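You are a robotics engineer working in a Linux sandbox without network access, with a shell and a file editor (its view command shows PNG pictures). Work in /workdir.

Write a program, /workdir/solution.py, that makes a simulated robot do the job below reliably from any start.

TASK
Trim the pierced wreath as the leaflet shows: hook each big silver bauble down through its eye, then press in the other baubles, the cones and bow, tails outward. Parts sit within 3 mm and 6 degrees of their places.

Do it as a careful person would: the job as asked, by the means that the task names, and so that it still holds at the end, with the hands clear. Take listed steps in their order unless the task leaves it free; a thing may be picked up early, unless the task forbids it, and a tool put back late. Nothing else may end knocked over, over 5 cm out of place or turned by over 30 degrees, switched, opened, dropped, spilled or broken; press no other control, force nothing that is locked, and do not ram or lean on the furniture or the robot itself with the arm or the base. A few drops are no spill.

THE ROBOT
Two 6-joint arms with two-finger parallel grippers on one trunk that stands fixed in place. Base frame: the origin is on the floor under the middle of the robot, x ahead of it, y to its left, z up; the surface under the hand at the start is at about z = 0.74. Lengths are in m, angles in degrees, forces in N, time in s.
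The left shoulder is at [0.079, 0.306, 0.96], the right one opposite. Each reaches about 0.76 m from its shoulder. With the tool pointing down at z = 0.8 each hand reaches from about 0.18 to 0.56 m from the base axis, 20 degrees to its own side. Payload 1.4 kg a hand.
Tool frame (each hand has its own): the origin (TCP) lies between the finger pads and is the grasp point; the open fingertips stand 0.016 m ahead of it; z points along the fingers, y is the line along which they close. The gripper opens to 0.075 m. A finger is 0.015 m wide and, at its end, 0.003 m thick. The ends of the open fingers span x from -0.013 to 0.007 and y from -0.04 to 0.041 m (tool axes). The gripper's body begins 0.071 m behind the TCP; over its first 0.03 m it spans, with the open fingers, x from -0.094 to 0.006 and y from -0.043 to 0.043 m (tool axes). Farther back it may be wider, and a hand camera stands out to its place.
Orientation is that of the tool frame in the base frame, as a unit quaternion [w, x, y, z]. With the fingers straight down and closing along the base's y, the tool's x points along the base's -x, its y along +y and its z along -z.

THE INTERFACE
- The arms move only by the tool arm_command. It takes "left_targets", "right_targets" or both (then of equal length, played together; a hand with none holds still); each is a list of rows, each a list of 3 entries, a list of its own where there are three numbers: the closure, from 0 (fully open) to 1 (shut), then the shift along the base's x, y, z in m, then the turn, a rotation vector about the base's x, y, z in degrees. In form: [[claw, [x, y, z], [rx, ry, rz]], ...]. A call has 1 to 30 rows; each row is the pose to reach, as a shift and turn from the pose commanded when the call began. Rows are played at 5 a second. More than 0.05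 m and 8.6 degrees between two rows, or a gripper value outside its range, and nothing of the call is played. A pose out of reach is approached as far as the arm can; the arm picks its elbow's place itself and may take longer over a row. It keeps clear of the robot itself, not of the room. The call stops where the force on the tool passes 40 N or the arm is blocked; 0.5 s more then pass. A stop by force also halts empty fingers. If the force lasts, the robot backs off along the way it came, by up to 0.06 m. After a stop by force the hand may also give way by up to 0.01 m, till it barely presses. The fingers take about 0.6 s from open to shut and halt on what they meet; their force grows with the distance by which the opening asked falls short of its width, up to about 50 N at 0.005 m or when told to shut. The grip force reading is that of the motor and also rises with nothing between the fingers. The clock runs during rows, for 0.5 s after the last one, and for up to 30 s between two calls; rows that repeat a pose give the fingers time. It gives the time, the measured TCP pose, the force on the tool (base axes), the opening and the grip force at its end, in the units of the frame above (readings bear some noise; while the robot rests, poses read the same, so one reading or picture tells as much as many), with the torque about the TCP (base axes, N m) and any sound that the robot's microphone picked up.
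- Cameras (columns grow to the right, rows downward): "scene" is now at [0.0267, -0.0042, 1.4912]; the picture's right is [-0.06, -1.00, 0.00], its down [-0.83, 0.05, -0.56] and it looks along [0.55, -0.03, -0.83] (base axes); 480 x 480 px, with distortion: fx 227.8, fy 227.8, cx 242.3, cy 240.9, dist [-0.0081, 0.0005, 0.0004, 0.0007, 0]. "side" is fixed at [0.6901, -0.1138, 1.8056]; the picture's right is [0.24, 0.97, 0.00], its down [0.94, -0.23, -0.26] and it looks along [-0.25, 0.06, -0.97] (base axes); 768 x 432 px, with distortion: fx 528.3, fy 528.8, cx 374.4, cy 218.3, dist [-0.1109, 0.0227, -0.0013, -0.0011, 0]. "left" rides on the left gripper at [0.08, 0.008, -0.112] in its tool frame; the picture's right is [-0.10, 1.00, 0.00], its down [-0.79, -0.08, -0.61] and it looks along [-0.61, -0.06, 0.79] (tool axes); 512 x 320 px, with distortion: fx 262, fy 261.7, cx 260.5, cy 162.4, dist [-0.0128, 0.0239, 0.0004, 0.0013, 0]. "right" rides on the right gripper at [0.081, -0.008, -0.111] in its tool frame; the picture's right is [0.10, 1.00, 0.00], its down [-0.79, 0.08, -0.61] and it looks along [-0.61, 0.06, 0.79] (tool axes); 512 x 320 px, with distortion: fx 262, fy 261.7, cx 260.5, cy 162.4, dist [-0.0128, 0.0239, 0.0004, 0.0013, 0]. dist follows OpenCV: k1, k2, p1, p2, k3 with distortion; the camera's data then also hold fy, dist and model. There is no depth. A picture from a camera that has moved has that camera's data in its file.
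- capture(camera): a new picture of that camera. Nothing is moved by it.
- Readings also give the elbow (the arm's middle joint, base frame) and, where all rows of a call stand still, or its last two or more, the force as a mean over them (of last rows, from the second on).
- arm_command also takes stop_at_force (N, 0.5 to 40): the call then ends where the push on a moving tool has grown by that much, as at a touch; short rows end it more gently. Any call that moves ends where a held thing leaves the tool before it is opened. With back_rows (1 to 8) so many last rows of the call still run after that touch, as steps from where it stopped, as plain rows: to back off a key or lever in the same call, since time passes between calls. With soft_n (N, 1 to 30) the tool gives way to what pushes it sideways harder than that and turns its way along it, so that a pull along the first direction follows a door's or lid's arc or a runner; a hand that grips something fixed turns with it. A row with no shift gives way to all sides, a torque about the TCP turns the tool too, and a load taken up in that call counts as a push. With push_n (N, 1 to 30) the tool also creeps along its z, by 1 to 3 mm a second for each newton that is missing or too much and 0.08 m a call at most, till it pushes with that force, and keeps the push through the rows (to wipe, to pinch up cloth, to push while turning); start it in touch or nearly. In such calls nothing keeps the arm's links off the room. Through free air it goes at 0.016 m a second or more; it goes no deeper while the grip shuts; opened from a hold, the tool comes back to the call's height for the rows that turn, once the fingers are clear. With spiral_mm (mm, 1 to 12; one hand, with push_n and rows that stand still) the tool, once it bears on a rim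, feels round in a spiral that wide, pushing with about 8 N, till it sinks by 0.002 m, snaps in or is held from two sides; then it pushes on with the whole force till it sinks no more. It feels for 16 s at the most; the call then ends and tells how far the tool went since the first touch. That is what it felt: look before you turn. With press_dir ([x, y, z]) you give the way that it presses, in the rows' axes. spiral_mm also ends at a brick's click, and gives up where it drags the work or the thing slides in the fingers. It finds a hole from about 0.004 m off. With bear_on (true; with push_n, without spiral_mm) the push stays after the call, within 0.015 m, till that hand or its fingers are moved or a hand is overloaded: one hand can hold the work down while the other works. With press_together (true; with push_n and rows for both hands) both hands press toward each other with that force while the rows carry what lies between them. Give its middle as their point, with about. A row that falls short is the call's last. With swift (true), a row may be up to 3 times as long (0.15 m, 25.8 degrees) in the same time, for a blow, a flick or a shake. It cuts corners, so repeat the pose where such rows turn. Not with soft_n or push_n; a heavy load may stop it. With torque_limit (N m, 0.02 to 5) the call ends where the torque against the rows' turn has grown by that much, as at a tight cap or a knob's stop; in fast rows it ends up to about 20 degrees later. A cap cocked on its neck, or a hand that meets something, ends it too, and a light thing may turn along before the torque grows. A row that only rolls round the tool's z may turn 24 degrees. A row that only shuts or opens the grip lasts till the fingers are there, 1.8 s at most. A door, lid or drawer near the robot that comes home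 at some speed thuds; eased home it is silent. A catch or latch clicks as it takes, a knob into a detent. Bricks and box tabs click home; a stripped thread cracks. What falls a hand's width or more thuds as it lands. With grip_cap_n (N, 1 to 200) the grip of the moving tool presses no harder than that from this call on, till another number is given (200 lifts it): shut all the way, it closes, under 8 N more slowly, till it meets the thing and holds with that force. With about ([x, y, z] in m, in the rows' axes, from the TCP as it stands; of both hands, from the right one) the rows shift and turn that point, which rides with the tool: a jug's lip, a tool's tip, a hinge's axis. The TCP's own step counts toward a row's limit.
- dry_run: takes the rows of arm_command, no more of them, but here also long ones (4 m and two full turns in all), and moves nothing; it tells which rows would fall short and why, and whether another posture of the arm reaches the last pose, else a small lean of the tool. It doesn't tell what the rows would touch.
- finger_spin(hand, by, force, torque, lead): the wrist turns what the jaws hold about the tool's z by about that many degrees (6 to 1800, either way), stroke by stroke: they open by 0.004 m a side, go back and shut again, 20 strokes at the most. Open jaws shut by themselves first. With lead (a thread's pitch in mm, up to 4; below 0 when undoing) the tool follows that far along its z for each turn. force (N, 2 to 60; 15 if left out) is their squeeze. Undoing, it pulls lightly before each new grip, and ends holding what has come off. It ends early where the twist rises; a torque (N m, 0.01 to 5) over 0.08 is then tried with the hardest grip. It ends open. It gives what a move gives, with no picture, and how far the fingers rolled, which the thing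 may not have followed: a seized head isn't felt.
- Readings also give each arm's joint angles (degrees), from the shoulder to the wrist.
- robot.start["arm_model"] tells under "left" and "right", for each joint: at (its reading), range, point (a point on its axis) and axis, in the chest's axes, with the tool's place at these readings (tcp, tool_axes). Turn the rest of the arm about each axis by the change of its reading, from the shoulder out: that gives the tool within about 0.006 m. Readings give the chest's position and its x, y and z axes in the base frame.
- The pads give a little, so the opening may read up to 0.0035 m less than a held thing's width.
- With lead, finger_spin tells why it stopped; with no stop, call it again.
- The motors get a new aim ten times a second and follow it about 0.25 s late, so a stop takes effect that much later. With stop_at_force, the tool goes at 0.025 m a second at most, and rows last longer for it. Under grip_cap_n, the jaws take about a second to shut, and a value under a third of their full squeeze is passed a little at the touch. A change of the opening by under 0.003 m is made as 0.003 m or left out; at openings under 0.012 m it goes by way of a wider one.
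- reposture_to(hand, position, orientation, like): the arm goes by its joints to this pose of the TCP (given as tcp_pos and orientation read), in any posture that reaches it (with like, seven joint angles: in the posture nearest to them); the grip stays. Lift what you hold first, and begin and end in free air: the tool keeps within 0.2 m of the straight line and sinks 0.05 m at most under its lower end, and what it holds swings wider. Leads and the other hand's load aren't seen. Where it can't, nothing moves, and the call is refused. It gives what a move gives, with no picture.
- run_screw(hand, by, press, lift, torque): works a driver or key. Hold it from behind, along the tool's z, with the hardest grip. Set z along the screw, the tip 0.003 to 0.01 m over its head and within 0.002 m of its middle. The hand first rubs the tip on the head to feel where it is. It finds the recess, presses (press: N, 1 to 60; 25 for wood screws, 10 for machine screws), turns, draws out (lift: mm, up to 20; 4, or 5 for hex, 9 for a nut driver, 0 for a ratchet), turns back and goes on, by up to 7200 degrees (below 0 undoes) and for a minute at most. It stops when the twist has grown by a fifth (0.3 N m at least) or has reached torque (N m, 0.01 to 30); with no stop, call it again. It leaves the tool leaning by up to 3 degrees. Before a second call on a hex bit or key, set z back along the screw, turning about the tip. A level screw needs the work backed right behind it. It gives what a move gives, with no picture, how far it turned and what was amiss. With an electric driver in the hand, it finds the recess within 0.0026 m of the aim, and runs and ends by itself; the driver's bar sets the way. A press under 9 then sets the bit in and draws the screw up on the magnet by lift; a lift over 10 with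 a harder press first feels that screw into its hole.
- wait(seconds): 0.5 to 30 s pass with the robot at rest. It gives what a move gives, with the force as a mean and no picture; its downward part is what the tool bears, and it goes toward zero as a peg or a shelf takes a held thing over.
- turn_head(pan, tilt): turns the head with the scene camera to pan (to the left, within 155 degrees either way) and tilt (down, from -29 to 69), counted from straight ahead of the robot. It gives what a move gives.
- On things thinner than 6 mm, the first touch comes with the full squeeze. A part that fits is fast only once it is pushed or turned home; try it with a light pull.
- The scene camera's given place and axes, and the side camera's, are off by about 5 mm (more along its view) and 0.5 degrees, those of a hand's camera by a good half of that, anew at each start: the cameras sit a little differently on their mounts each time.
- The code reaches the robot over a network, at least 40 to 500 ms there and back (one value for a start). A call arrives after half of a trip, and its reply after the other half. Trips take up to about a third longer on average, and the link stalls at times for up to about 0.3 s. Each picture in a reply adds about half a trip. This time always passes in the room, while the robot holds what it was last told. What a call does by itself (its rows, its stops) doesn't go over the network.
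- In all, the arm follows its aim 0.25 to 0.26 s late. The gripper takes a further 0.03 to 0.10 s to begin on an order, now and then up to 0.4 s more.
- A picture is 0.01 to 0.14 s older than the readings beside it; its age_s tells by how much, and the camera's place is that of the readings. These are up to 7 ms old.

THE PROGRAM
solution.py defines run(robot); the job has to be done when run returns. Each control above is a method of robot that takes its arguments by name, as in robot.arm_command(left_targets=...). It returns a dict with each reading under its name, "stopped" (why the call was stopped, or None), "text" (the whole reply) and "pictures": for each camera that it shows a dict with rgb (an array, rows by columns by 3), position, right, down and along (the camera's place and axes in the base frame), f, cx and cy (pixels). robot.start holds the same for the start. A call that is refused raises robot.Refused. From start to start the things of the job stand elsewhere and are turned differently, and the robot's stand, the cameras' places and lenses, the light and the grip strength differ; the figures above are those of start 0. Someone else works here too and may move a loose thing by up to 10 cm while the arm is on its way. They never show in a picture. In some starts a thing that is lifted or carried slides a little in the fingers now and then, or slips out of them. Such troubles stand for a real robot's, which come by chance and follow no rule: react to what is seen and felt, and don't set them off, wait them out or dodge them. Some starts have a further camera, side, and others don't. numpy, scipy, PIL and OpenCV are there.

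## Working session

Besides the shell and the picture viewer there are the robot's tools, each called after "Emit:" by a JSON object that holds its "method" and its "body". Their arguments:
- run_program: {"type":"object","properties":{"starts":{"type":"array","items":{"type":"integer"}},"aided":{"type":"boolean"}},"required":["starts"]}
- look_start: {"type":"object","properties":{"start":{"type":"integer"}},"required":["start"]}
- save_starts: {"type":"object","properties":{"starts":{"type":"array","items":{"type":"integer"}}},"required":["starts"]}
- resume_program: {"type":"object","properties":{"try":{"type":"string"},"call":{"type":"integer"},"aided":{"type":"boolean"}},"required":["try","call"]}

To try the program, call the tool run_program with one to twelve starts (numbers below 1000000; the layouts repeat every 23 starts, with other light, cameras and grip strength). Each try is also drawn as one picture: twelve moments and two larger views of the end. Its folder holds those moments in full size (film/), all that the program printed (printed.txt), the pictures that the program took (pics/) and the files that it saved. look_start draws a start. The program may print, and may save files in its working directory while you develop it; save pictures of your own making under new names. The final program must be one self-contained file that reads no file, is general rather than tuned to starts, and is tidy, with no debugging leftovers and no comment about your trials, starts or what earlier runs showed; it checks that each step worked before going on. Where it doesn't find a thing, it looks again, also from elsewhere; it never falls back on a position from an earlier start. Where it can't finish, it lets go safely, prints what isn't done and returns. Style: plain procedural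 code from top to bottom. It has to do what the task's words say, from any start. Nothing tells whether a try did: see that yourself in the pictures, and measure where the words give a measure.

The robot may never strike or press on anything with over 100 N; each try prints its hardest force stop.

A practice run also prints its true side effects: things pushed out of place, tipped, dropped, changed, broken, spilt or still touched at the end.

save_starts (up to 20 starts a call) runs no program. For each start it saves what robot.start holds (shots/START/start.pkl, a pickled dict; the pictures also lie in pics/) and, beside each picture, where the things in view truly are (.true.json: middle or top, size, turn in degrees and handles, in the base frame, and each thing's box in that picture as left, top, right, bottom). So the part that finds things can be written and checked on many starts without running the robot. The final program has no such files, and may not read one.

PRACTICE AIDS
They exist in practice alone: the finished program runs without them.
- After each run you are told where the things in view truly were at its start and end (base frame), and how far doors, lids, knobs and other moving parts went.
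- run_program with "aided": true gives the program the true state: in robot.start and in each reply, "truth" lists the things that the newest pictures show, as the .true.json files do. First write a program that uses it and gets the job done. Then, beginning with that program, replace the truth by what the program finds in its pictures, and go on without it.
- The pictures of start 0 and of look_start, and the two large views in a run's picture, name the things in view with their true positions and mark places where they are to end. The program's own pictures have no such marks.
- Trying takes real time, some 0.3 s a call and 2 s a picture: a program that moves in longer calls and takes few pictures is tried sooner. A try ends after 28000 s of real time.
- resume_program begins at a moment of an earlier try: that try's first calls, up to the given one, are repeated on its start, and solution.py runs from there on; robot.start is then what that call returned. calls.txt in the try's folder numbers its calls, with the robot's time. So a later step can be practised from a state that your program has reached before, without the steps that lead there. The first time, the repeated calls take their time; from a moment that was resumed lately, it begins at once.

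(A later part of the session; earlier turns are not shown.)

```bash
cd /workdir && cat src/b_wreath.py
```

```text
# ---------------------------------------------------------------- pictures

def project(view, points, T=None):
    """Pixels of points as seen by the view's camera, or by that camera at the pose T."""
    local = carry(inverse(view.pose if T is None else T), points)
    depth = np.maximum(local[..., 2], 0.005)
    x, y = np.clip(local[..., 0] / depth, -2, 2), np.clip(local[..., 1] / depth, -2, 2)
    k1, k2, p1, p2 = view.dist[:4]
    r2 = x * x + y * y
    radial = 1 + r2 * (k1 + r2 * k2)
    bent = np.stack([x * radial + 2 * p1 * x * y + p2 * (r2 + 2 * x * x),
                     y * radial + 2 * p2 * x * y + p1 * (r2 + 2 * y * y)], -1)
    return bent * view.focal + view.centre


def rays(view, pixels):
    K = np.array([[view.focal[0], 0, view.centre[0]], [0, view.focal[1], view.centre[1]], [0, 0, 1]])
    flat = cv2.undistortPoints(np.array(pixels, float).reshape(-1, 1, 2), K, view.dist)[:, 0]
    return unit(np.c_[flat, np.ones(len(flat))] @ view.pose[:3, :3].T)


def sample(image, pixels):
    if not pixels.size:
        return np.zeros(pixels.shape[:-1] + image.shape[2:], np.float32)
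    grid = pixels.astype(np.float32).reshape(len(pixels), -1, 2)
    values = cv2.remap(image, grid, None, cv2.INTER_LINEAR, borderMode=cv2.BORDER_REPLICATE)
    return values.reshape(pixels.shape[:-1] + image.shape[2:])


BODY_PIECES = [np.array(list(itertools.product(*spans))) for spans in (((-0.08, -0.008), (-0.036, 0.036), (-0.2, -0.08)),
                                                                       ((0, 0.106), (-0.025, 0.025), (-0.14, -0.1)))]


def gripper_pieces(gap):
    """The gripper as convex sets of corners in the tool frame."""
    finger = FINGER_POINTS[:, :3] + [0, gap / 2, 0]
    halves = [finger[finger[:, 2] > -0.032], finger[finger[:, 2] < -0.03]]
    slide = np.array(list(itertools.product((-0.098, 0.012), (-0.045, 0.045), (-0.085, -0.055))))
    return halves + [half * [1, -1, 1] for half in halves] + [slide]


def blot(view, pieces, grow):
    mask = np.zeros(view.rgb.shape[:2], np.uint8)
    for corners in pieces:
        cv2.fillConvexPoly(mask, cv2.convexHull(np.round(project(view, corners)).astype(np.int32)), 1)
    return cv2.dilate(mask, np.ones((2 * grow + 1, 2 * grow + 1), np.uint8))


def make_view(picture, arm=None):
    view = Record(rgb=picture["rgb"].astype(np.float32) + 12, dist=np.array(picture.get("dist", np.zeros(5)), float),
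                  focal=np.array([picture["f"], picture.get("fy", picture["f"])]),
                  centre=np.array([picture["cx"], picture["cy"]]), arm=arm, cues={}, registered=False, slack=1)
    view.free = np.pad(np.ones(np.array(view.rgb.shape[:2]) - 6, np.float32), 3)
    if arm is None:
        axes = np.stack([picture["right"], picture["down"], picture["along"]], 1)
        view.pose = pose(picture["position"], Rotation.from_matrix(axes).as_matrix())
    else:
        view.q, view.lean, view.tool = arm.q, arm.lean, tool_of(arm)
        view.pose, view.rgb = view.tool @ mount(arm), view.rgb * arm.gains
        view.free *= 1 - blot(view, [carry(view.tool, piece) for piece in gripper_pieces(arm.gap)], 4)
        other = other_arm(arm)
        pieces = [carry(tool_of(other), piece) for piece in gripper_pieces(other.gap) + BODY_PIECES]
        view.free *= 1 - blot(view, [piece for piece in pieces if carry(inverse(view.pose), piece)[:, 2].min() > 0.02], 2)
        arm.view = view
    return view


def look(arm=None):
    """A new picture from an arm's camera, or from the head."""
    name = arm.name if arm else "scene"
    return make_view(world.robot.capture(camera=name)["pictures"][name], arm)


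def in_sight(eye, points, spheres):
    """Whether no sphere stands between the eye and each point."""
    if not len(spheres):
        return np.ones(points.shape[:-1], bool)
    sight, offsets = points - eye, spheres[:, :3] - eye
    along = unit(sight) @ offsets.T
    aside = (offsets ** 2).sum(1) - along ** 2
    return ~((aside < spheres[:, 3] ** 2) & (along > 0) & (along < norm(sight)[..., None])).any(-1)


def seen(view, points, T=None):
    return sample(view.free, project(view, points, T)[:, None])[:, 0] > 0.99


def table_map(view, T, low, high, cell):
    """The picture laid flat on the xy-plane of the frame T, and where it shows that plane."""
    x, y = np.meshgrid(np.arange(low[0], high[0], cell), np.arange(low[1], high[1], cell), indexing="ij")
    pixels = project(view, carry(T, np.stack([x, y, 0 * x], -1)))
    return sample(view.rgb, pixels), sample(view.free, pixels) > 0.99


def standpoints(arm, target, near, far, slant=60 * DEG):
    """Joint angles and camera poses from which the target shows above the fingers."""
    count = 4000
    lean = np.arccos(random.uniform(np.cos(slant), 1, count))
    sight = turn(2, random.uniform(-np.pi, np.pi, count)) @ turn(1, np.pi - lean)
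    squint = turn(0, -random.uniform(13, 23, count) * DEG) @ turn(1, random.uniform(-22, 22, count) * DEG)
    cameras = sight @ turn(2, random.uniform(-np.pi, np.pi, count)) @ squint
    cameras[:, :3, 3] = target - sight[:, :3, 2] * random.uniform(near, far, count)[:, None]
    q = joints_for(arm, cameras @ inverse(mount(arm)))
    reached = joint_room(q) > 4 * DEG
    return q[reached], cameras[reached]


def safe_ones(arm, q, merit, count, room=0.015):
    """The indices of about count of the best joint angles at which the arm has room."""
    order, found = np.argsort(-merit), []
    for first in range(0, len(q), 40):
        if len(found) < count * (1 - first / 800) or not found:
            batch = order[first:first + 40]
            found += list(batch[room_at(arm, q[batch]).min(0) > room])
    return np.array(found, int)


def look_from_best(arm, q, merit, room=0.015):
    """Go to the best of the given joint angles that is safe, and take a picture."""
    merit = merit - 0.15 * norm((q - arm.q) * [1.5, 1.5, 1, 0.6, 0.6, 0.4])
    for i in safe_ones(arm, q, merit, 8, room)[:8]:
        try:
            travel(arm, q[i])
            return look(arm)
        except Trouble as trouble:
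            print(trouble)
    raise Trouble(f"the {arm.name} arm has no place to look from")


# ---------------------------------------------------------------- the wreath

# The leaflet's plan: each place's kind and its angle on the circle of holes, the bow at the bottom.
PLACES = [("silver", -28.48), ("silver", -151.51), ("silver", 82.46), ("hook", -9.3), ("hook", -170.84),
          ("hook", 101.79), ("red", 54.95), ("red", -56), ("red", -124), ("gold", 12.43), ("gold", 167.5),
          ("gold", 123.54), ("cone", 33.58), ("cone", 145.46), ("bow", -90)]
HOLE_CIRCLE, OUTER_RIM, INNER_RIM, RIM_ROUNDING, CHAMFER = 0.112, 0.1369, 0.0869, 0.0026, 0.0017
WREATH_COLOUR = np.array([170, 181, 123])
BORES = {"silver": 0.0178, "red": 0.0056, "gold": 0.0056, "cone": 0.0022, "bow": 0.0022, "hook": 0.0015}


def greenness(rgb):
    return np.log(rgb) @ np.array([-0.75, 1, -0.25], np.float32)


def ball_rims(eye, centres, radius):
    """Points around each ball that lie on its outline as seen from the eye."""
    sight = centres - eye
    across = unit(np.cross(sight, [0.8, 0.6, 0.01]))
    radius = radius / np.sqrt(1 - np.minimum(radius / norm(sight), 0.9) ** 2)
    axes = np.stack([across, np.cross(unit(sight), across)], 1) * radius[:, None, None]
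    return centres[:, None] + polar(1, np.arange(32) * np.pi / 16)[:, :2] @ axes


def wreath_outline(eye):
    """Points on the edges of the wreath's top, holes and baubles, with tangents, weights and bores, in its frame."""
    edges = []
    for radius, side, count in ((OUTER_RIM, 1, 180), (INNER_RIM, -1, 120)):
        out = polar(1, np.arange(count) * 2 * np.pi / count)
        core = out * (radius - side * RIM_ROUNDING) - UP * RIM_ROUNDING
        slope = np.arctan2(-side * ((eye - core) * out).sum(1), (eye - core)[:, 2])
        angle = np.where(slope > 0, np.pi / 2 - slope, 0.9)[:, None]
        edges.append((core + RIM_ROUNDING * (out * side * np.sin(angle) + UP * np.cos(angle)),
                      side * np.cross(UP, out), np.where(slope > 0.15, 1, 0.3), np.full(count, radius)))
    for kind, angle in PLACES:
        count, chamfer = {"silver": 32, "red": 16, "gold": 16}.get(kind, 8), CHAMFER * (kind != "silver")
        out = polar(1, np.arange(count) * 2 * np.pi / count)
        throat = polar(HOLE_CIRCLE, angle * DEG, -chamfer) + out * BORES[kind]
        covered = ((eye - throat) * out).sum(1) > (eye - throat)[:, 2]
        edges.append((throat + covered[:, None] * chamfer * (out + UP), np.cross(out, UP),
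                      np.full(count, 1 if count > 8 else 0.7), np.full(count, BORES[kind])))
    for part in world.parts:
        if part.place is not None and part.shape.radius:
            centre = carry(inverse(world.wreath), part.pose[None, :3, 3])[0]
            rim = ball_rims(eye, centre[None], part.shape.radius)[0]
            edges.append((rim, np.cross(rim - centre, unit(eye - centre)) / part.shape.radius, np.full(32, 0.5), np.zeros(32)))
    return [np.concatenate(column) for column in zip(*edges)]


def edge_profiles(image, pixels, normals, reach):
    """Colours just inside and outside of each pixel, as it slides by half pixels along its normal."""
    slide = np.arange(-reach - 2, reach + 2.01, 0.5)
    line = pixels[:, None] + normals[:, None] * slide[:, None]
    across = normals[:, None, ::-1] * [-0.7, 0.7]
    profile = (sample(image, line - across) + sample(image, line) + sample(image, line + across)) / 3
    smooth = (profile[:, :-3] + profile[:, 1:-2] + profile[:, 2:-1] + profile[:, 3:]) / 4
    return slide[4:-4], smooth[:, :-5], smooth[:, 5:], profile[:, 4:-4]


def strongest(slide, strength, merit):
    """Where along each profile the best peak of strength lies, how strong it is and its merit."""
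    peak = np.zeros(strength.shape, bool)
    peak[:, 1:-1] = (strength[:, 1:-1] >= strength[:, 2:]) & (strength[:, 1:-1] >= strength[:, :-2])
    i, j = np.arange(len(peak)), np.clip((merit * peak).argmax(1), 1, len(slide) - 2)
    before, at, after = strength[i, j - 1], strength[i, j], strength[i, j + 1]
    between = np.clip((before - after) / np.minimum(before - 2 * at + after, -1e-6), -1, 1)
    return slide[j] + 0.25 * between, at, (merit * peak)[i, j]


SMALL_STEPS = np.vstack([np.zeros(6), np.eye(6) * 1e-5])


def fit_wreath(view, camera, reaches, spread):
    """Refine the camera's pose in the wreath's frame, and tell what share of the rims and of the holes is met."""
    prior, stiffness = camera, np.diag(np.repeat(spread, 3) ** -2.0)
    covers = placed(inverse(world.wreath), np.vstack(part_spheres() + [np.zeros((0, 4))])) + [0, 0, 0, 0.003]
    for held in world.parts:
        if held.holder:
            T = camera @ inverse(view.pose) @ tool_of(held.holder) @ held.in_hand
            covers = np.vstack([covers, placed(T, held.shape.spheres) + [0, 0, 0, 0.004]])
    for reach in reaches:
        points, tangents, weights, bores = wreath_outline(camera[:3, 3])
        use = seen(view, points, camera) & in_sight(camera[:3, 3], points * 0.99 + camera[:3, 3] * 0.01, covers)
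        use &= (bores > 0.003) | (bores == 0) | (reach < 4)
        if use.sum() < 40:
            return Record(camera=camera, information=None, shares=np.zeros(2), counts=np.zeros(2))
        points, tangents, weights, bores = points[use], tangents[use], weights[use], bores[use]
        pixels = project(view, points, camera)
        normals = unit(project(view, points + tangents * 1e-4, camera) - pixels)[:, ::-1] * [-1, 1]
        slide, inside, outside, _ = edge_profiles(view.rgb, pixels, normals, reach)
        step = (inside - outside) / inside.mean((1, 2), keepdims=True)
        strength = np.where(((bores > 0.05) | (bores == 0))[:, None], norm(step) / 1.7, step.mean(2))
        merit = np.minimum(strength, 0.3 + 0.1 * strength) * ((greenness(inside) > 0.06) | (bores == 0)[:, None])
        offset, strength, merit = strongest(slide, strength, merit * np.exp(-0.5 * (slide / reach) ** 2))
        found, trust = pixels + normals * offset[:, None], weights * np.minimum(strength / 0.2, 1) * (merit > 0.05)
        for _ in range(3):
            misses = ((project(view, points, nudged(camera, SMALL_STEPS)) - found) * normals).sum(-1)
            miss, J = misses[0], (misses[1:] - misses[0]).T / 1e-5
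            weighted = J.T * trust / (1 + (4 * miss / reach) ** 2) / 0.5
            information = weighted @ J
            camera = nudged(camera, -np.linalg.solve(information + stiffness,
                                                     weighted @ miss + stiffness @ difference(camera, prior)))
    met, groups = (merit > 0.05) & (np.abs(miss) < 0.8), np.array([bores > 0.05, bores < 0.05])
    return Record(camera=camera, information=information, shares=groups @ (met * weights) / (groups @ weights + 2),
                  counts=groups.sum(1))


def centre_on_green(view, camera, span):
    """Shift the camera in the wreath's frame till the green ring lies where it should."""
    cell, size = 0.003, 0.15
    colours, shown = table_map(view, view.pose @ inverse(camera), [-size - span] * 2, [size + span] * 2, cell)
    green, light = (greenness(colours) > 0.08) & shown, np.log(colours).mean(2)
    if green.sum() < 50:
        return camera
    green &= light > np.median(light[green]) - 0.35
    radius = np.hypot(*np.meshgrid(*[np.arange(-size, size, cell)] * 2))
    ring = np.where((radius > INNER_RIM) & (radius < OUTER_RIM), 1, -0.5 * ((radius > 0.07) & (radius < size)))
    match = cv2.matchTemplate(np.where(green, 1, -0.5 * shown).astype(np.float32), ring.astype(np.float32),
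                              cv2.TM_CCORR)
    return shifted(camera, np.r_[span - cell * np.array(np.unravel_index(match.argmax(), match.shape)), 0])


def spins_of_holes(view, camera, span):
    """The camera turned about the wreath's axis so that dark spots lie on its holes, likeliest first."""
    angles = np.arange(0, 360, 0.5)
    pixels = project(view, polar(np.arange(0.095, 0.128, MM), angles[:, None] * DEG), camera)
    colours = sample(view.rgb, pixels)
    light = np.log(colours).mean(2)
    shown = ((sample(view.free, pixels) > 0.99) & (greenness(colours) > 0.03)).mean(1) > 0.6
    dark = np.clip(np.percentile(light, 75, axis=1) - light[:, 12:21].mean(1), 0, 0.5) * shown
    pattern = np.zeros(len(angles))
    for kind, angle in PLACES:
        away = (angles - angle + 180) % 360 - 180
        bump = np.exp(-0.5 * (away / 1.6) ** 2) - 0.4 * np.exp(-0.5 * (away / 4) ** 2)
        pattern += {"silver": 0, "hook": 0.1, "cone": 0.4, "bow": 0.4}.get(kind, 1) * bump
    shifts = np.arange(-2 * span, 2 * span + 1)
    match = np.array([dark @ np.roll(pattern, shift) for shift in shifts])
    peaks = [i for i in np.argsort(-match) if match[i] == match[max(i - 6, 0):i + 7].max()]
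    unturned = [0, 5, -5] if world.parts else []
    return [turn(2, angle * DEG) @ camera for angle in [*-shifts[peaks[:4]] / 2, *unturned]]


def search_wreath(view, span):
    """The camera's pose in the wreath's frame where the wreath may lie up to span off and turned any way."""
    spread = (0.02, 3 * DEG)
    camera = centre_on_green(view, inverse(world.wreath) @ view.pose, span)
    camera = fit_wreath(view, camera, (14, 9, 6), spread).camera
    return max((fit_wreath(view, spun, (6, 4, 3, 2, 2), spread) for spun in spins_of_holes(view, camera, 180)),
               key=lambda fit: fit.shares.min())


def levelled(T, height):
    return pose([*T[:2, 3], height]) @ turn(2, heading(T[:3, 0]))


def glance_at_wreath():
    """Find the wreath roughly in the head camera's picture."""
    if world.wreath is None:
        world.wreath = pose([0.45, 0, WREATH_TOP])
    for pan, tilt in ((0, 60), (15, 52), (-15, 66)):
        take_readings(world.robot.turn_head(pan=pan, tilt=tilt))
        view = look()
        camera = centre_on_green(view, inverse(world.wreath) @ view.pose, 0.3)
        T = levelled(view.pose @ inverse(camera), WREATH_TOP)
        colours, _ = table_map(view, T, (-0.15, -0.15), (0.15, 0.15), 0.005)
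        if (greenness(colours) > 0.08).mean() > 0.22:
            world.wreath = T
            return view
    raise Trouble("the wreath is not to be seen")


def is_on_wreath(T):
    return abs(norm(T[:2, 3] - world.wreath[:2, 3]) - HOLE_CIRCLE) < 0.025 and T[2, 3] > WREATH_TOP


def register(view):
    """Set a view's pose right by the wreath, if it shows enough of that; gives the correction that this takes."""
    fit = fit_wreath(view, inverse(world.wreath) @ view.pose, (5, 3, 2, 2), (0.4 * MM, 0.06 * DEG))
    correction = world.wreath @ fit.camera @ inverse(view.pose)
    print("  register", view.arm.name, fit.shares, fit.counts, difference(inverse(correction) @ world.wreath, world.wreath) * np.repeat([1e3, 1 / DEG], 3))  #D
    if ((fit.shares < [0.4, 0.22]) & (fit.counts > 50)).any() and not world.wreath_sure:
        raise WreathLost("the wreath is not where it was")
    view.registered = (fit.shares > [0.55, 0.38]).all()
    view.slack = 1 if view.registered else 3
    view.pose = world.wreath @ fit.camera if view.registered else view.pose
    return correction if view.registered else np.eye(4)


# ---------------------------------------------------------------- calibration

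WREATH_SPREAD = np.array([0.05, 0.05, 0.0003, 0.0005, 0.0005, 0.2])
READING_NOISE = np.repeat([0.35 * MM, 0.06 * DEG], 3)


def predicted_cameras(arm, q, lean, unknowns, wreath):
    """Camera poses in the wreath's frame for sets of unknowns: the arm's errors and a nudge of the wreath."""
    errors = unknowns[..., None, :-6]
    return inverse(nudged(wreath, unknowns[..., None, -6:])) @ true_tool(arm, q, lean, errors) @ mount(arm, errors)


def solve_errors(views, wreath):
    """Fit both arms' errors and the wreath's pose to views of the wreath; gives each arm's covariance."""
    arms, size = list(world.arms.values()), len(ERROR_MEAN)
    mean, spread = np.r_[ERROR_MEAN, ERROR_MEAN, np.zeros(6)], np.r_[ERROR_SPREAD, ERROR_SPREAD, WREATH_SPREAD]
    x = np.r_[arms[0].errors, arms[1].errors, difference(world.wreath, wreath)]
    columns = {arm.name: np.r_[k * size:(k + 1) * size, 2 * size:2 * size + 6] for k, arm in enumerate(arms)}
    for rounds in range(6):
        normal, gradient = np.diag(spread ** -2), (x - mean) / spread ** 2
        for arm in arms:
            own, c = [view for view in views if view.arm is arm], columns[arm.name]
            if not own:
                continue
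            q, lean, cameras, weights = (np.array([getattr(view, key) for view in own])
                                         for key in ("q", "lean", "camera", "weight"))
            trials = x[c] + np.vstack([np.zeros(len(c)), np.eye(len(c)) * 1e-6])
            misses = difference(predicted_cameras(arm, q, lean, trials, wreath), cameras)
            J = np.moveaxis(misses[1:] - misses[0], 0, -1) / 1e-6
            if rounds > 1:
                weights = weights / (1 + np.einsum("ni,nij,nj->n", misses[0], weights, misses[0]) / 15)[:, None, None]
            normal[np.ix_(c, c)] += np.einsum("nia,nib->ab", J, weights @ J)
            gradient[c] += np.einsum("nia,nij,nj->a", J, weights, misses[0])
        x = x - np.linalg.solve(normal, gradient)
    for arm in arms:
        arm.errors = x[columns[arm.name][:size]]
    world.wreath = nudged(wreath, x[-6:])
    return {name: np.linalg.inv(normal)[np.ix_(c, c)] for name, c in columns.items()}


def sensitivity(arm, q):
    """The camera poses expected at the joint angles q, and how they change with the unknowns."""
    unknowns = np.r_[arm.errors, np.zeros(6)]
    trials = unknowns + np.vstack([np.zeros(len(unknowns)), np.eye(len(unknowns)) * 1e-6])
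    cameras = predicted_cameras(arm, q, 0.0, trials, world.wreath)
    return cameras[0], np.moveaxis(difference(cameras[1:], cameras[0]), 0, -1) / 1e-6


def sight_wreath(arm, covariance, rough):
    """Look at the wreath from where it tells most about the arm's errors; None if it is not made out."""
    targets = carry(world.wreath, polar(0.03 if rough else 0.08, random.uniform(0, 2 * np.pi, 4000)))
    near, far, slant = (0.3, 0.4, 40) if rough else (0.2, 0.32, 55)
    q, cameras = (column[:200] for column in standpoints(arm, targets, near, far, slant * DEG))
    J = sensitivity(arm, q)[1] / (2 * READING_NOISE[:, None])
    gain = np.linalg.slogdet(np.eye(6) + J @ covariance @ np.swapaxes(J, 1, 2))[1]
    ring = carry(world.wreath, polar(HOLE_CIRCLE, np.arange(0, 360, 10) * DEG))
    shown = np.array([seen(arm.view, ring, camera).mean() for camera in cameras])
    view = look_from_best(arm, q, gain * np.minimum(shown / (0.8 if rough else 0.55), 1) ** 3, 0.04 if rough else 0.02)
    fit = search_wreath(view, 0.06)
    if fit.shares.min() < 0.48:
        return None
    view.camera = fit.camera
    view.weight = np.linalg.inv(2 * np.linalg.inv(fit.information + np.eye(6)) + np.diag(READING_NOISE ** 2))
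    return view


def surprise(view, covariance):
    expected, J = sensitivity(view.arm, view.q[None])
    miss = difference(view.camera, expected[0])
    return miss @ np.linalg.solve(J[0] @ covariance @ J[0].T + np.linalg.inv(view.weight), miss)


def look_at_wreath(arm, near=0.3, far=0.42):
    """A picture of the whole wreath from above."""
    park(other_arm(arm))
    q, cameras = (column[:200] for column in standpoints(arm, world.wreath[:3, 3], near, far, 40 * DEG))
    ring = carry(world.wreath, polar(near / 2, np.arange(0, 360, 10) * DEG))
    return look_from_best(arm, q, 4 * np.array([seen(arm.view, ring, camera).mean() for camera in cameras]), 0.03)


def find_wreath_again():
    """Find the wreath after it may have been moved, and take what is on it along."""
    world.floor = TABLE + 0.07
    try:
        for arm in sorted(world.arms.values(), key=lambda arm: load_spheres(arm) is not None) * 4:
            view = look_at_wreath(arm)
            fit = search_wreath(view, 0.13)
            print("  wreath again", fit.shares, levelled(view.pose @ inverse(fit.camera), WREATH_TOP)[:2, 3] * 1e3, world.wreath[:2, 3] * 1e3)  #D
            if fit.shares.min() > 0.45:
                move = levelled(view.pose @ inverse(fit.camera), WREATH_TOP) @ inverse(world.wreath)
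                for part in world.parts:
                    part.pose = move @ part.pose if is_on_wreath(part.pose) else part.pose
                agreed = norm(difference(move @ world.wreath, world.wreath) * [1, 1, 1, 0, 0, 0.1]) < 0.002
                world.wreath = move @ world.wreath
                if agreed:
                    return
    finally:
        world.floor, world.wreath_sure = TABLE, True


def balance_colours(arm, views):
    """Take the cast out of an arm's camera, by the colour in which it shows the wreath's top."""
    ring, colours = polar(0.097, np.arange(0, 360, 3) * DEG), []
    for view in views:
        if view.arm is arm:
            colours += list(sample(view.rgb, project(view, ring, view.camera)[None])[0, seen(view, ring, view.camera)])
    arm.gains = (arm.gains * WREATH_COLOUR / np.median(colours, 0)).astype(np.float32)


def calibrate():
    """Learn the arms' errors from pictures of the wreath, which has to lie still meanwhile."""
    left, right = world.arms.values()
    left.errors, right.errors = ERROR_MEAN.copy(), ERROR_MEAN.copy()
    glance_at_wreath()
    views, guess = [], world.wreath
    covariances = solve_errors(views, guess)
    for arm, total in ((left, 11), (right, 23), (left, 24)):
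        park(other_arm(arm))
        misses = 0
        while len(views) < total:
            view = sight_wreath(arm, covariances[arm.name], sum(v.arm is arm for v in views) < 3)
            if view and not views:
                guess = world.wreath = levelled(view.pose @ inverse(view.camera), WREATH_TOP)
            if view and surprise(view, covariances[arm.name]) < 80:
                views, misses = views + [view], 0
                covariances = solve_errors(views, guess)
            elif (misses := misses + 1) == 3:
                raise Trouble("the wreath is not where it was")
    park(left)
    for arm in (left, right):
        balance_colours(arm, views)
    return views
```

```bash
cd /workdir && cat src/c_room.py src/d_shapes.py src/e_fit.py
```

```text
# ---------------------------------------------------------------- the table

LEAFLET_LEAN = 29 * DEG
LEAFLET_SIZE = np.array([0.155, 0.212])
BOARD_TOP = 0.7675
BOARDS = {"left": ([-0.035, 0.29], np.array([0.1205, 0.0705])), "right": ([-0.012, -0.295], np.array([0.1505, 0.0705]))}
SURROUNDINGS = {"wall": ([0.21, -1, 0], [0.5, 1, 0.8]), "back": ([0.05, -0.56, 0], [0.3, -0.36, 0.125]),
                "right end": ([-0.17, -0.9, 0], [0.3, -0.57, 0.33]), "left end": ([-0.32, 0.48, 0], [0.3, 0.8, 0.08])}
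DIMPLES = np.array([[-0.075, 0.025], [0, 0.025], [0.075, 0.025]])


def fit_plate(views, centre, lean, size, span, cell):
    """Shift and turn a light rectangle about the vertical till its outline has the most contrast."""
    along = np.linspace(-0.95, 0.95, 16 if span > 0.02 else 40)[:, None]
    sides = [(np.array(normal), np.array(normal[::-1])) for normal in ((1, 0), (-1, 0), (0, 1), (0, -1))]
    edge = np.vstack([(normal + along * tangent) * size for normal, tangent in sides])
    out = np.repeat([normal for normal, _ in sides], len(along), 0) * (cell + 0.5 * MM)
    outline = carry(lean, np.c_[np.vstack([edge - out, edge + out]), np.zeros(2 * len(edge))])
    steps = np.arange(-span, span + cell / 2, cell)
    shifts = np.array(list(itertools.product(steps, steps, [0])))
    lights = [np.dstack([np.log(view.rgb.sum(-1)), view.free]) for view in views]
    best = (-np.inf, centre)
    for angle in steps[::2] / 0.35:
        T = centre @ turn(2, angle)
        merit = -(norm(shifts) + abs(angle) * 0.1) / span
        for view, light in zip(views, lights):
            inside, outside = np.split(sample(light, project(view, carry(T, outline) + shifts[:, None])), 2, 1)
            shown = np.minimum(inside[..., 1], outside[..., 1]) > 0.99
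            merit += (np.clip(inside[..., 0] - outside[..., 0], -0.1, 0.3) * shown).sum(1)
        best = max(best, (merit.max(), shifted(T, shifts[merit.argmax()])), key=lambda pair: pair[0])
    return best[1]


def find_leaflet(view):
    """The leaflet leans back behind the wreath; the space behind it and beyond the work's two ends is kept clear of too."""
    lean = turn(1, LEAFLET_LEAN - np.pi / 2) @ pose([LEAFLET_SIZE[0], 0, 0])
    foot = pose([world.wreath[0, 3] + 0.21, world.wreath[1, 3], TABLE])
    foot = fit_plate([view], foot, lean, LEAFLET_SIZE, 0.08, 0.005)
    world.boxes["leaflet"] = (foot @ lean @ pose([0, 0, -0.06]), np.r_[LEAFLET_SIZE + 0.008, 0.068])
    for name, (low, high) in SURROUNDINGS.items():
        world.boxes[name] = (pose(foot[:3, 3] + np.add(low, high) / 2), np.subtract(high, low) / 2)


def find_board(name, views, searches=((0.08, 0.005), (0.012, 0.002), (0.004, 0.001))):
    """Find the perforated board on one side of the wreath, in ever finer searches."""
    beside, size = BOARDS[name]
    top = shifted(world.boxes[name][0], 0.03 * UP) if name in world.boxes else pose([*world.wreath[:2, 3] + beside, BOARD_TOP])
    for span, cell in searches:
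        top = fit_plate(views, top, np.eye(4), size, span, cell)
    world.boxes[name] = (shifted(top, -0.03 * UP), np.r_[size + 0.0005, 0.03])


def survey(arm):
    """Pictures that show each spot on the arm's side of the table at least twice."""
    side, middle = np.sign(arm.shoulder[1]), world.wreath[:3, 3]
    spots = np.array([[middle[0] + x, middle[1] + side * y, TABLE] for x in np.arange(-0.23, 0.33, 0.03)
                      for y in np.arange(-0.03, 0.54, 0.03)])
    spots = spots[(distance_to_wreath(spots) > 0) & (distance_to_box(spots, world.boxes["leaflet"]) > 0)]
    wanted, views = np.full(len(spots), 2.0), []
    while len(views) < 10 and (wanted > 0).mean() > 0.04:
        targets = spots[random.choice(len(spots), 4000, p=(wanted + 0.01) / (wanted + 0.01).sum())]
        q, cameras = (column[:200] for column in standpoints(arm, targets, 0.27, 0.42, 50 * DEG))
        merit = np.array([np.minimum(shown_well(arm.view, spots, camera), wanted).sum() for camera in cameras])
        views.append(look_from_best(arm, q, 6 * merit / merit.max(), 0.02))
        wanted = np.maximum(wanted - shown_well(views[-1], spots, views[-1].pose), 0)
    return views


def shown_well(view, spots, camera):
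    sight = camera[:3, 3] - spots
    passing = spots + sight * ((TRUNK[0][2, 3] - TABLE) / sight[:, 2:])
    return (seen(view, spots, camera) & (norm(sight) < 0.48) & (unit(sight)[:, 2] > 0.6)
            & (distance_to_box(passing, TRUNK) > 0.01)) * 1.0


# ---------------------------------------------------------------- the parts' shapes, in mm and upright as they end

def globe(count):
    k = np.arange(count) + 0.5
    z = 1 - 2 * k / count
    return polar(np.sqrt(1 - z * z), k * np.pi * (3 - np.sqrt(5)), z)


def lathe(profile, count=24):
    return np.vstack([polar(radius, np.arange(count) * 2 * np.pi / count, z) for radius, z in profile])


def rounded_box(half, radius):
    return np.sign(globe(150)) * (np.array(half) - radius) + globe(150) * radius


def beads(start, end, count, radius):
    return np.c_[np.linspace(start, end, count), np.full(count, radius)]


def in_metres(kind, materials, importance, probes, solids, wires=(), **lengths):
    """A shape: convex solids and thin wires with their materials, probes of its colours and spheres that fill it."""
    return Record(kind=kind, materials=materials, importance=np.array(importance),
                  probes=[(name, np.array(points) * MM, weight) for name, points, weight in probes],
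                  solids=[solid * MM for solid in solids], wires=[wire * MM for wire in wires],
                  **{name: np.array(length) * MM for name, length in lengths.items()})


def small_bauble(kind, radius):
    return in_metres(kind, [kind] * 2, [0.2, 1], [(kind, np.linspace([0, 0, -25], [0, 0, -31], 4), 1)],
                     [globe(800) * radius, lathe([(5.1, -19), (5.1, -30.8)])], radius=radius, core=23.5,
                     marks=[[0, 0, -31]], root=[0, 0, -24], spheres=[[0, 0, 0, 21], [0, 0, -22, 5], [0, 0, -26.5, 5.4]])


def big_bauble():
    eye, arc = turn(1, 114 * DEG), np.linspace(0.5, 2 * np.pi - 0.5, 24)
    ring = carry(eye, np.c_[0 * arc, 5.44 * np.sin(arc), 40.8 - 5.44 * np.cos(arc)])
    cap = carry(eye, np.linspace([0, 0, 32], [0, 0, 36], 3))
    return in_metres("silver", ["silver", "silver", "wire"], [0.1, 0.5, 1], [("wire", np.vstack([ring[::2], cap]), 1)],
                     [globe(800) * 28.45, carry(eye, lathe([(4.7, 28), (4.7, 34.9)]))], [ring], radius=28.45, core=31,
                     marks=ring[[12]], root=cap[0], spheres=np.vstack([[0, 0, 0, 28.5], [28, 0, -12.5, 5],
                                                          np.c_[ring[::3], np.full(8, 0.8)]]))


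def hook():
    legs = [np.linspace([-9, 0, -3], [-9, 0, -37], 18), np.linspace([9, 0, -3], [9, 0, -15.5], 9)]
    corners = np.array([[x, 0, z] for x in (-1, 1) for z in (-1, 1)])
    return in_metres("hook", ["bead", "wire", "wire"], [0.5, 1, 1],
                     [("bead", corners * 4.7, 0.7), ("wire", legs[0][3::2], 1), ("wire", legs[1][3::2], 0.4)],
                     [rounded_box([6.15, 3.95, 6.15], 1.7)], legs, radius=0, core=8, marks=[legs[0][-1], legs[1][-1]],
                     root=legs[0][5],
                     spheres=np.vstack([np.c_[corners * 2.4, np.full(4, 4)], beads(*legs[0][[0, -1]], 10, 0.7),
                                        beads(*legs[1][[0, -1]], 4, 0.7)]))


def stem(top, end):
    return lathe([(2.1, top), (2.1, end + 1.3), (1.1, end)], 12)


def cone():
    body = lathe([(8.9, -15), (12.3, -10), (13.5, -4), (13.3, 3), (11.6, 10), (8.3, 17), (5, 22), (1.5, 25)])
    return in_metres("cone", ["cone", "stem"], [0.3, 1],
                     [("cone", lathe([(7, -12), (10, 0), (7, 12), (1, 21)], 5), 1),
                      ("stem", np.linspace([0, 0, -18], [0, 0, -34], 6), 1)],
                     [body, stem(-15, -34.8)], radius=0, core=13, marks=[[0, 0, -35]], root=[0, 0, -20],
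                     spheres=np.vstack([[[0, 0, -3, 13], [0, 0, 4, 12.5], [0, 0, 13, 9.5], [0, 0, 20, 5]],
                                        beads([0, 0, -18], [0, 0, -32.7], 5, 2.1)]))


def bow():
    """The tails point along x; the knot with its stem lies 8 mm behind the middle."""
    def mirrored(points):
        return np.vstack([points, np.array(points) * [1, -1, 1, 1][:len(points[0])]])

    loop = np.array([[-7, 8.6, 6.6], [-19.2, 14.4, 6.6], [4.7, 25.7, 11.1], [-24.3, 25.9, 11.1], [6.5, 35.1, 9.1],
                     [-28.9, 35.3, 9.1], [7, 36.2, 0.2], [-29.3, 37.6, 0.2], [5.2, 31.8, -6.8], [-26.3, 31.7, -6.8],
                     [0.6, 5.5, -2.3], [-16.2, 5.8, -2.3]])
    inner = np.array([[-3.9, 0.2, -5], [44, 14, -5.8], [32.8, 22, -5.8], [-1.2, 7.5, -5]])
    outer = np.array([[1.6, 14.8, -5], [36, 34.2, -5.8], [32.8, 22, -5.8], [-1.2, 7.5, -5]])
    ribbon = mirrored([[-8, 0, 0], [-11, 20, 4], [-2, 33, 5], [-21, 30, 5], [10, 8, -5], [24, 14, -5], [40, 15, -5],
                       [35, 27, -5]])
    gaps = mirrored([[38, 0, -5], [54, 18, -5], [28, 42, -5], [-10, 48, 0], [-40, 28, 0], [-32, 0, 0]])
    spheres = mirrored([[-11, 0, 0, 7], [-5, 0, 0, 7], [-9, 13, -1, 5.5], [-6, 21, 1, 7], [-14, 21, 1, 7],
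                        [-2, 30, 2, 8.5], [-20, 30, 2, 8.5], [8, 11, -6.5, 1.5], [16, 17, -6.5, 2], [24, 11, -6.5, 2],
                        [26, 23, -6.5, 2], [42, 15, -6.5, 2], [35, 32, -6.5, 2]])
    return in_metres("bow", ["bow", "stem"] + ["bow"] * 6, [1] * 8,
                     [("bow", ribbon, 2), ("bow", gaps, -1), ("stem", np.linspace([-8, 0, -13], [-8, 0, -27], 4), 0.3)],
                     [rounded_box([9.9, 7, 7], 3) - [8, 0, 0], stem(-6, -31.7) - [8, 0, 0]]
                     + [piece * [1, side, 1] for side in (1, -1) for piece in (loop, inner, outer)], radius=0, core=32,
                     marks=[[-8, 0, -31], [44, 0, 0]], root=[-8, 0, -16],
                     spheres=np.vstack([spheres, beads([-8, 0, -12], [-8, 0, -29.6], 5, 2.1)]))


SHAPES = {shape.kind: shape for shape in (big_bauble(), hook(), small_bauble("red", 20.3), small_bauble("gold", 20.9),
                                          cone(), bow())}


# ---------------------------------------------------------------- fitting shapes to pictures

VIEW_NOISE = np.array([0.7, 0.7, 0.4])
DIMPLE_HEIGHT = 0.7905


def between(value, low, high):
    return np.clip((value - low) / (high - low), 0, 1)


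def cue(view, name):
    """How much each pixel looks like one of the parts' materials, from 0 to 1."""
    if name not in view.cues:
        R, G, B = np.log(cv2.GaussianBlur(view.rgb, (0, 0), 0.7)).transpose(2, 0, 1)
        light = cv2.GaussianBlur(np.log(view.rgb.mean(2)), (0, 0), 0.6)
        if name == "wire":
            box = np.ones((5, 5), np.uint8)
            ridges = [cv2.morphologyEx(light, way, box) for way in (cv2.MORPH_TOPHAT, cv2.MORPH_BLACKHAT)]
            likeness = between(np.maximum(*ridges), 0.05, 0.2)
        elif name == "cone":
            rough = np.clip(np.abs(light - cv2.GaussianBlur(light, (0, 0), 1.8)) * 2000, 0, 255).astype(np.uint8)
            likeness = (between(cv2.medianBlur(rough, 5) / 2000, 0.007, 0.025) * between(light, 5.2, 4.7)
                        * between(R - G, 0.19, 0.29) * between(R - G, 0.7, 0.55) * between(R + B - 2 * G, -0.25, -0.1))
        else:
            likeness = {"red": between(R + B - 2 * G, 0.25, 0.9),
                        "bow": between(R + B - 2 * G, 0.18, 0.4),
                        "gold": between(G - B, 0.4, 0.58) * between(R - G, 0.08, 0.16) * between(R - G, 0.7, 0.55),
                        "bead": between(B - R, 0.2, 0.55),
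                        "stem": between(G - 0.85 * R - 0.15 * B, -0.04, 0.08),
                        "silver": between(B - R, -0.35, -0.15) * between(light, 4.3, 4.8)}[name]
        view.cues[name] = (likeness * view.free).astype(np.float32)
    return view.cues[name]


def unhidden(eye, points, parts=()):
    """Whether none of the given parts' spheres and no fixed thing stands between the eye and each point."""
    steps = np.array([1, 5, 10, 16, 24, 34, 48, 70, 100, 140])[:, None] * MM
    on_the_way = points[..., None, :] + unit(eye - points)[..., None, :] * steps
    return distance_to_room(on_the_way.reshape(-1, 3), parts, MM).reshape(on_the_way.shape[:-1]).min(-1) > 0


def outline(shape, view, T):
    """Points on the outline of a shape at the pose T, their normals in the picture and their pieces' numbers."""
    hulls, rows = [], []
    for piece in shape.solids:
        pixels = project(view, carry(T, piece))
        ring = cv2.convexHull(pixels.astype(np.float32), returnPoints=False)[:, 0]
        ring = np.r_[ring, ring[0]]
        sides = np.diff(pixels[ring], axis=0)
        normals, run = unit(sides)[:, ::-1] * [1, -1], np.r_[0, np.cumsum(norm(sides))]
        at = np.arange(1, run[-1], max(2, run[-1] / 80))
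        side = np.searchsorted(run, at) - 1
        share = ((at - run[side]) / norm(sides)[side])[:, None]
        rows.append((piece[ring[side]] * (1 - share) + piece[ring[side + 1]] * share, normals[side]))
        hulls.append((normals, (normals * pixels[ring[:-1]]).sum(1)))
    for wire in shape.wires:
        rows.append((wire, unit(np.gradient(project(view, carry(T, wire)), axis=0))[:, ::-1] * [1, -1]))
    points, normals = (np.concatenate(column) for column in zip(*rows))
    pieces = np.repeat(np.arange(len(rows)), [len(row[0]) for row in rows])
    pixels, outer = project(view, carry(T, points)), np.ones(len(points), bool)
    for k, (sides, limits) in enumerate(hulls):
        outer &= (pieces == k) | ((pixels @ sides.T - limits).max(1) > 1.2)
    return points[outer], normals[outer], pieces[outer]


def find_edges(part, view, T, reach):
    """Match the visible outline of a part at the pose T to edges and thin lines in the picture."""
    shape = part.shape
    points, normals, pieces = outline(shape, view, T)
    if len(points):
        shown = seen(view, carry(T, points)) & unhidden(view.pose[:3, 3], carry(T, points), part_spheres(part))
        points, normals, pieces = points[shown], normals[shown], pieces[shown]
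    if len(points) < 8:
        return None
    pixels = project(view, carry(T, points))
    slide, inside, outside, middle = edge_profiles(view.rgb, pixels, normals, reach + 1.5)
    light = middle.mean((1, 2))[:, None]
    strength = norm(inside - outside)[:, 3:-3] / light / 1.7
    merit = np.minimum(strength, 0.12 + 0.2 * strength) / 0.15
    for name in set(shape.materials) - {"silver", "wire"}:
        own = np.array(shape.materials)[pieces] == name
        if own.any():
            _, within, beyond, _ = edge_profiles(cue(view, name), pixels[own], normals[own], reach + 1.5)
            merit[own] *= np.clip(2 * (within[:, 2:-4] - beyond[:, 4:-2]), 0.05, 1)
    wire = pieces >= len(shape.solids)
    before, after, on = inside[wire, :-6], outside[wire, 6:], middle[wire, 3:-3]
    strength[wire] = (norm(2 * on - before - after) - 0.8 * norm(before - after)) / light[wire] / 3.4
    merit[wire] = np.clip(strength[wire], 0, 0.1 + 0.2 * strength[wire]) / 0.1
    slide = slide[3:-3]
    offset, _, merit = strongest(slide, strength, merit * np.exp(-0.5 * (slide / reach) ** 2))
    return Record(view=view, points=points, normals=normals, pieces=pieces, trust=np.minimum(merit, 1),
                  found=pixels + normals * offset[:, None])


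def edge_misses(edges, T):
    return ((project(edges.view, carry(T, edges.points)) - edges.found) * edges.normals).sum(-1)


def fit_part(part, views, T, stiffness, reaches=(8, 5, 3, 2, 2), prior=None):
    """Refine a part's pose on its outline in the views, in each of which it may be shifted or swollen a little."""
    prior, count = T if prior is None else prior, len(part.shape.materials)
    for reach in reaches:
        matches = [edges for view in views if (edges := find_edges(part, view, T, reach))]
        slips = np.zeros((len(matches), 3))
        for _ in range(3):
            normal, gradient, couplings = stiffness.copy(), stiffness @ difference(T, prior), []
            for edges, slip in zip(matches, slips):
                misses = edge_misses(edges, nudged(T, SMALL_STEPS))
                J = np.c_[(misses[1:] - misses[0]).T / 1e-5, edges.normals, edges.pieces < len(part.shape.solids)]
                edges.miss = misses[0] + J[:, 6:] @ slip
                weighted = J.T * edges.trust / (1 + (2.5 * edges.miss / reach) ** 2)
                H, g = weighted @ J, weighted @ misses[0]
                own = np.linalg.inv(H[6:, 6:] + np.diag((VIEW_NOISE * [edges.view.slack, edges.view.slack, 1]) ** -2))
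                normal += H[:6, :6] - H[:6, 6:] @ own @ H[6:, :6]
                gradient += g[:6] - H[:6, 6:] @ own @ g[6:]
                couplings.append((own, H[6:, :6], g[6:]))
            step = -np.linalg.solve(normal, gradient)
            T, slips = nudged(T, step), [-own @ (g + H @ step) for own, H, g in couplings]
    met, expected = np.zeros((2, count))
    for edges in matches:
        edges.met = (edges.trust > 0.2) & (np.abs(edges.miss) < 1.2)
        met += np.bincount(edges.pieces, edges.met, count)
        expected += np.bincount(edges.pieces, minlength=count)
    return Record(pose=T, covariance=np.linalg.inv(normal), met=met, expected=expected, matches=matches, slips=slips)


def probe_merit(shape, views, T):
    """How well the colours agree with the shape at each of the poses T."""
    merit = np.zeros(len(T))
    for view in views:
        centres = project(view, T[:, None, :3, 3])
        radius = shape.core * view.focal[0] / norm(T[0, :3, 3] - view.pose[:3, 3])
        for name, points, weight in shape.probes:
            pixels = project(view, carry(T, points))
            likeness = cv2.GaussianBlur(cv2.dilate(cue(view, name), np.ones((1 + 2 * (name == "wire"),) * 2)), (0, 0), 1)
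            counted = norm(pixels - centres) > radius if norm(points).min() > shape.core else 1
            merit += weight * (sample(likeness - 0.3 * view.free, pixels) * counted).mean(1)
    heights = carry(T, shape.spheres[:, :3])[..., 2] - shape.spheres[:, 3]
    return merit / len(views) - np.maximum(TABLE - 0.002 - heights.min(1), 0) / 0.02 - heights[:, -1] / 0.3


def likely_poses(shape, views, centre, spread):
    """A few distinct poses near a centre that agree best with the colours in the views."""
    T = pose(centre + random.normal(size=(12000, 3)) * spread / 2, Rotation.random(12000, random).as_matrix())
    merit = probe_merit(shape, views, T)
    for keep, angle in ((150, 14), (80, 10), (40, 7), (20, 5), (12, 3), (6, 0)):
        marks, chosen = carry(T, shape.marks), []
        for i in np.argsort(-merit)[:600]:
            if len(chosen) < keep and (norm(marks[chosen] - marks[i]).max(-1, initial=0) > 0.006).all():
                chosen.append(i)
        T = T[chosen]
        if not angle:
            return T
        steps = random.normal(size=(len(T), 2400 // keep, 6)) * np.repeat([spread * angle / 14, angle * DEG], 3)
        trials = nudged(T[:, None], steps * (np.arange(steps.shape[1]) > 0)[:, None])
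        merits = probe_merit(shape, views, trials.reshape(-1, 4, 4)).reshape(len(T), -1)
        T, merit = trials[np.arange(len(T)), merits.argmax(1)], merits.max(1)


def votes(shape, views, centres):
    """How well a blob of the shape's colour and size shows at each centre, over the views that can see it."""
    around = polar(1, np.arange(8) * np.pi / 4)[:, :2]
    total, count = np.zeros((2, len(centres)))
    for view in views:
        pixels, distance = project(view, centres), norm(centres - view.pose[:3, 3])
        shown = seen(view, centres)
        if shown.any():
            shown[shown] = unhidden(view.pose[:3, 3], centres[shown] + UP * shape.core / 2)
        offsets = around * (shape.core * view.focal[0] / distance)[:, None, None]
        likeness = cv2.GaussianBlur(cue(view, shape.materials[0]), (0, 0), 1.5)
        inner, middle, outer = (sample(likeness, pixels[:, None] + k * offsets).mean(1) for k in (0.3, 0.65, 1.5))
        weight = shown * np.minimum(0.3 / distance, 1.5) ** 2
        total, count = total + weight * ((inner + middle) / 2 - 0.7 * outer), count + weight
    return total / (count + 0.3)


def grid(low, high, cell):
    return np.stack(np.meshgrid(*map(np.arange, low, high, [cell] * 3), indexing="ij"), -1).reshape(-1, 3)


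def spring(shift, angle):
    return np.diag(np.r_[np.ones(3) * shift, np.ones(3) * angle] ** -2.0)


def edge_field(view):
    """The direction of the edges in a picture, as the cosine and sine of twice their normal's angle."""
    if "edges" not in view.cues:
        image = cv2.GaussianBlur(np.log(view.rgb), (0, 0), 0.8)
        dx, dy = (cv2.Sobel(image, -1, *order, scale=0.125) for order in ((1, 0), (0, 1)))
        xx, yy, xy = (cv2.GaussianBlur(product.mean(2), (0, 0), 0.7) for product in (dx * dx, dy * dy, dx * dy))
        view.cues["edges"] = np.dstack([xx - yy, 2 * xy]) * (view.free / (xx + yy + 0.012 ** 2))[..., None]
    return view.cues["edges"]


def rim_votes(shape, views, centres):
    """How well the rim of a ball shows around each of a set of centres."""
    total = np.zeros(len(centres))
    for view in views:
        pixels = project(view, ball_rims(view.pose[:3, 3], centres, shape.radius))
        x, y = unit(np.roll(pixels, 1, 1) - np.roll(pixels, -1, 1)).transpose(2, 0, 1)
        total += (sample(edge_field(view), pixels) * np.dstack([y * y - x * x, -2 * x * y])).sum(-1).mean(1)
    return total / len(views)


def search_part(part, views, centre):
    """The best fit of a part that lies near a centre, turned any way."""
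    shape = part.shape
    if shape.kind == "silver":
        centres = np.vstack([grid(np.r_[centre[:2] - 0.034, z], np.r_[centre[:2] + 0.034, z + MM], 1.5 * MM)
                             for z in (TABLE + shape.radius, DIMPLE_HEIGHT)])
        centre = centres[(rim_votes(shape, views, centres) + 0.3 * votes(shape, views, centres)).argmax()]
    else:
        centres = grid(centre - 0.024, centre + 0.024, 0.004)
        centre = centres[votes(shape, views, centres).argmax()]
        if shape.radius:
            centres = grid(centre - 0.012, centre + 0.012, 1.5 * MM)
            centre = centres[rim_votes(shape, views, centres).argmax()]
    return fit_any_way(part, views, centre)


def merit_of(shape, fit):
    return (fit.met - 0.4 * fit.expected) @ shape.importance


def fit_any_way(part, views, centre):
    shape, loose = part.shape, partial(fit_part, part, views, stiffness=spring(0.005, 0.2), reaches=(5, 3, 2))
    starts = likely_poses(shape, views, centre, 0 if shape.radius else shape.core / 4)
    fits = [loose(T) for T in (pose(centre, part.pose[:3, :3]), *starts)]
    if shape.kind == "silver":
        level = [pose(centre) @ turn(2, heading(carry(T, shape.marks)[0] - centre)) for T in starts[:3]]
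        fits = [loose(T, stiffness=spring(0.005, [2 * DEG, 2 * DEG, 0.2])) for T in level] + fits
    if shape.kind == "hook":
        fits += [loose(pose(centre) @ turn(2, spin * DEG) @ lie) for spin in (0, 30, 60) for lie in (turn(0, 90 * DEG), np.eye(4))]
        bead = max(fits, key=lambda fit: fit.met[0] - 0.4 * fit.expected[0]).pose
        fits += [loose(bead @ turn(1, quarter * DEG) @ turn(2, flip * DEG)) for quarter in (0, 90, 180, 270) for flip in (0, 180)]
    fits.insert(0, fit_part(part, views, part.pose, spring(0.003, 0.05)))
    return fits[np.argmax([merit_of(shape, fit) - min(2 * rank, 6) for rank, fit in enumerate(fits)])]
```

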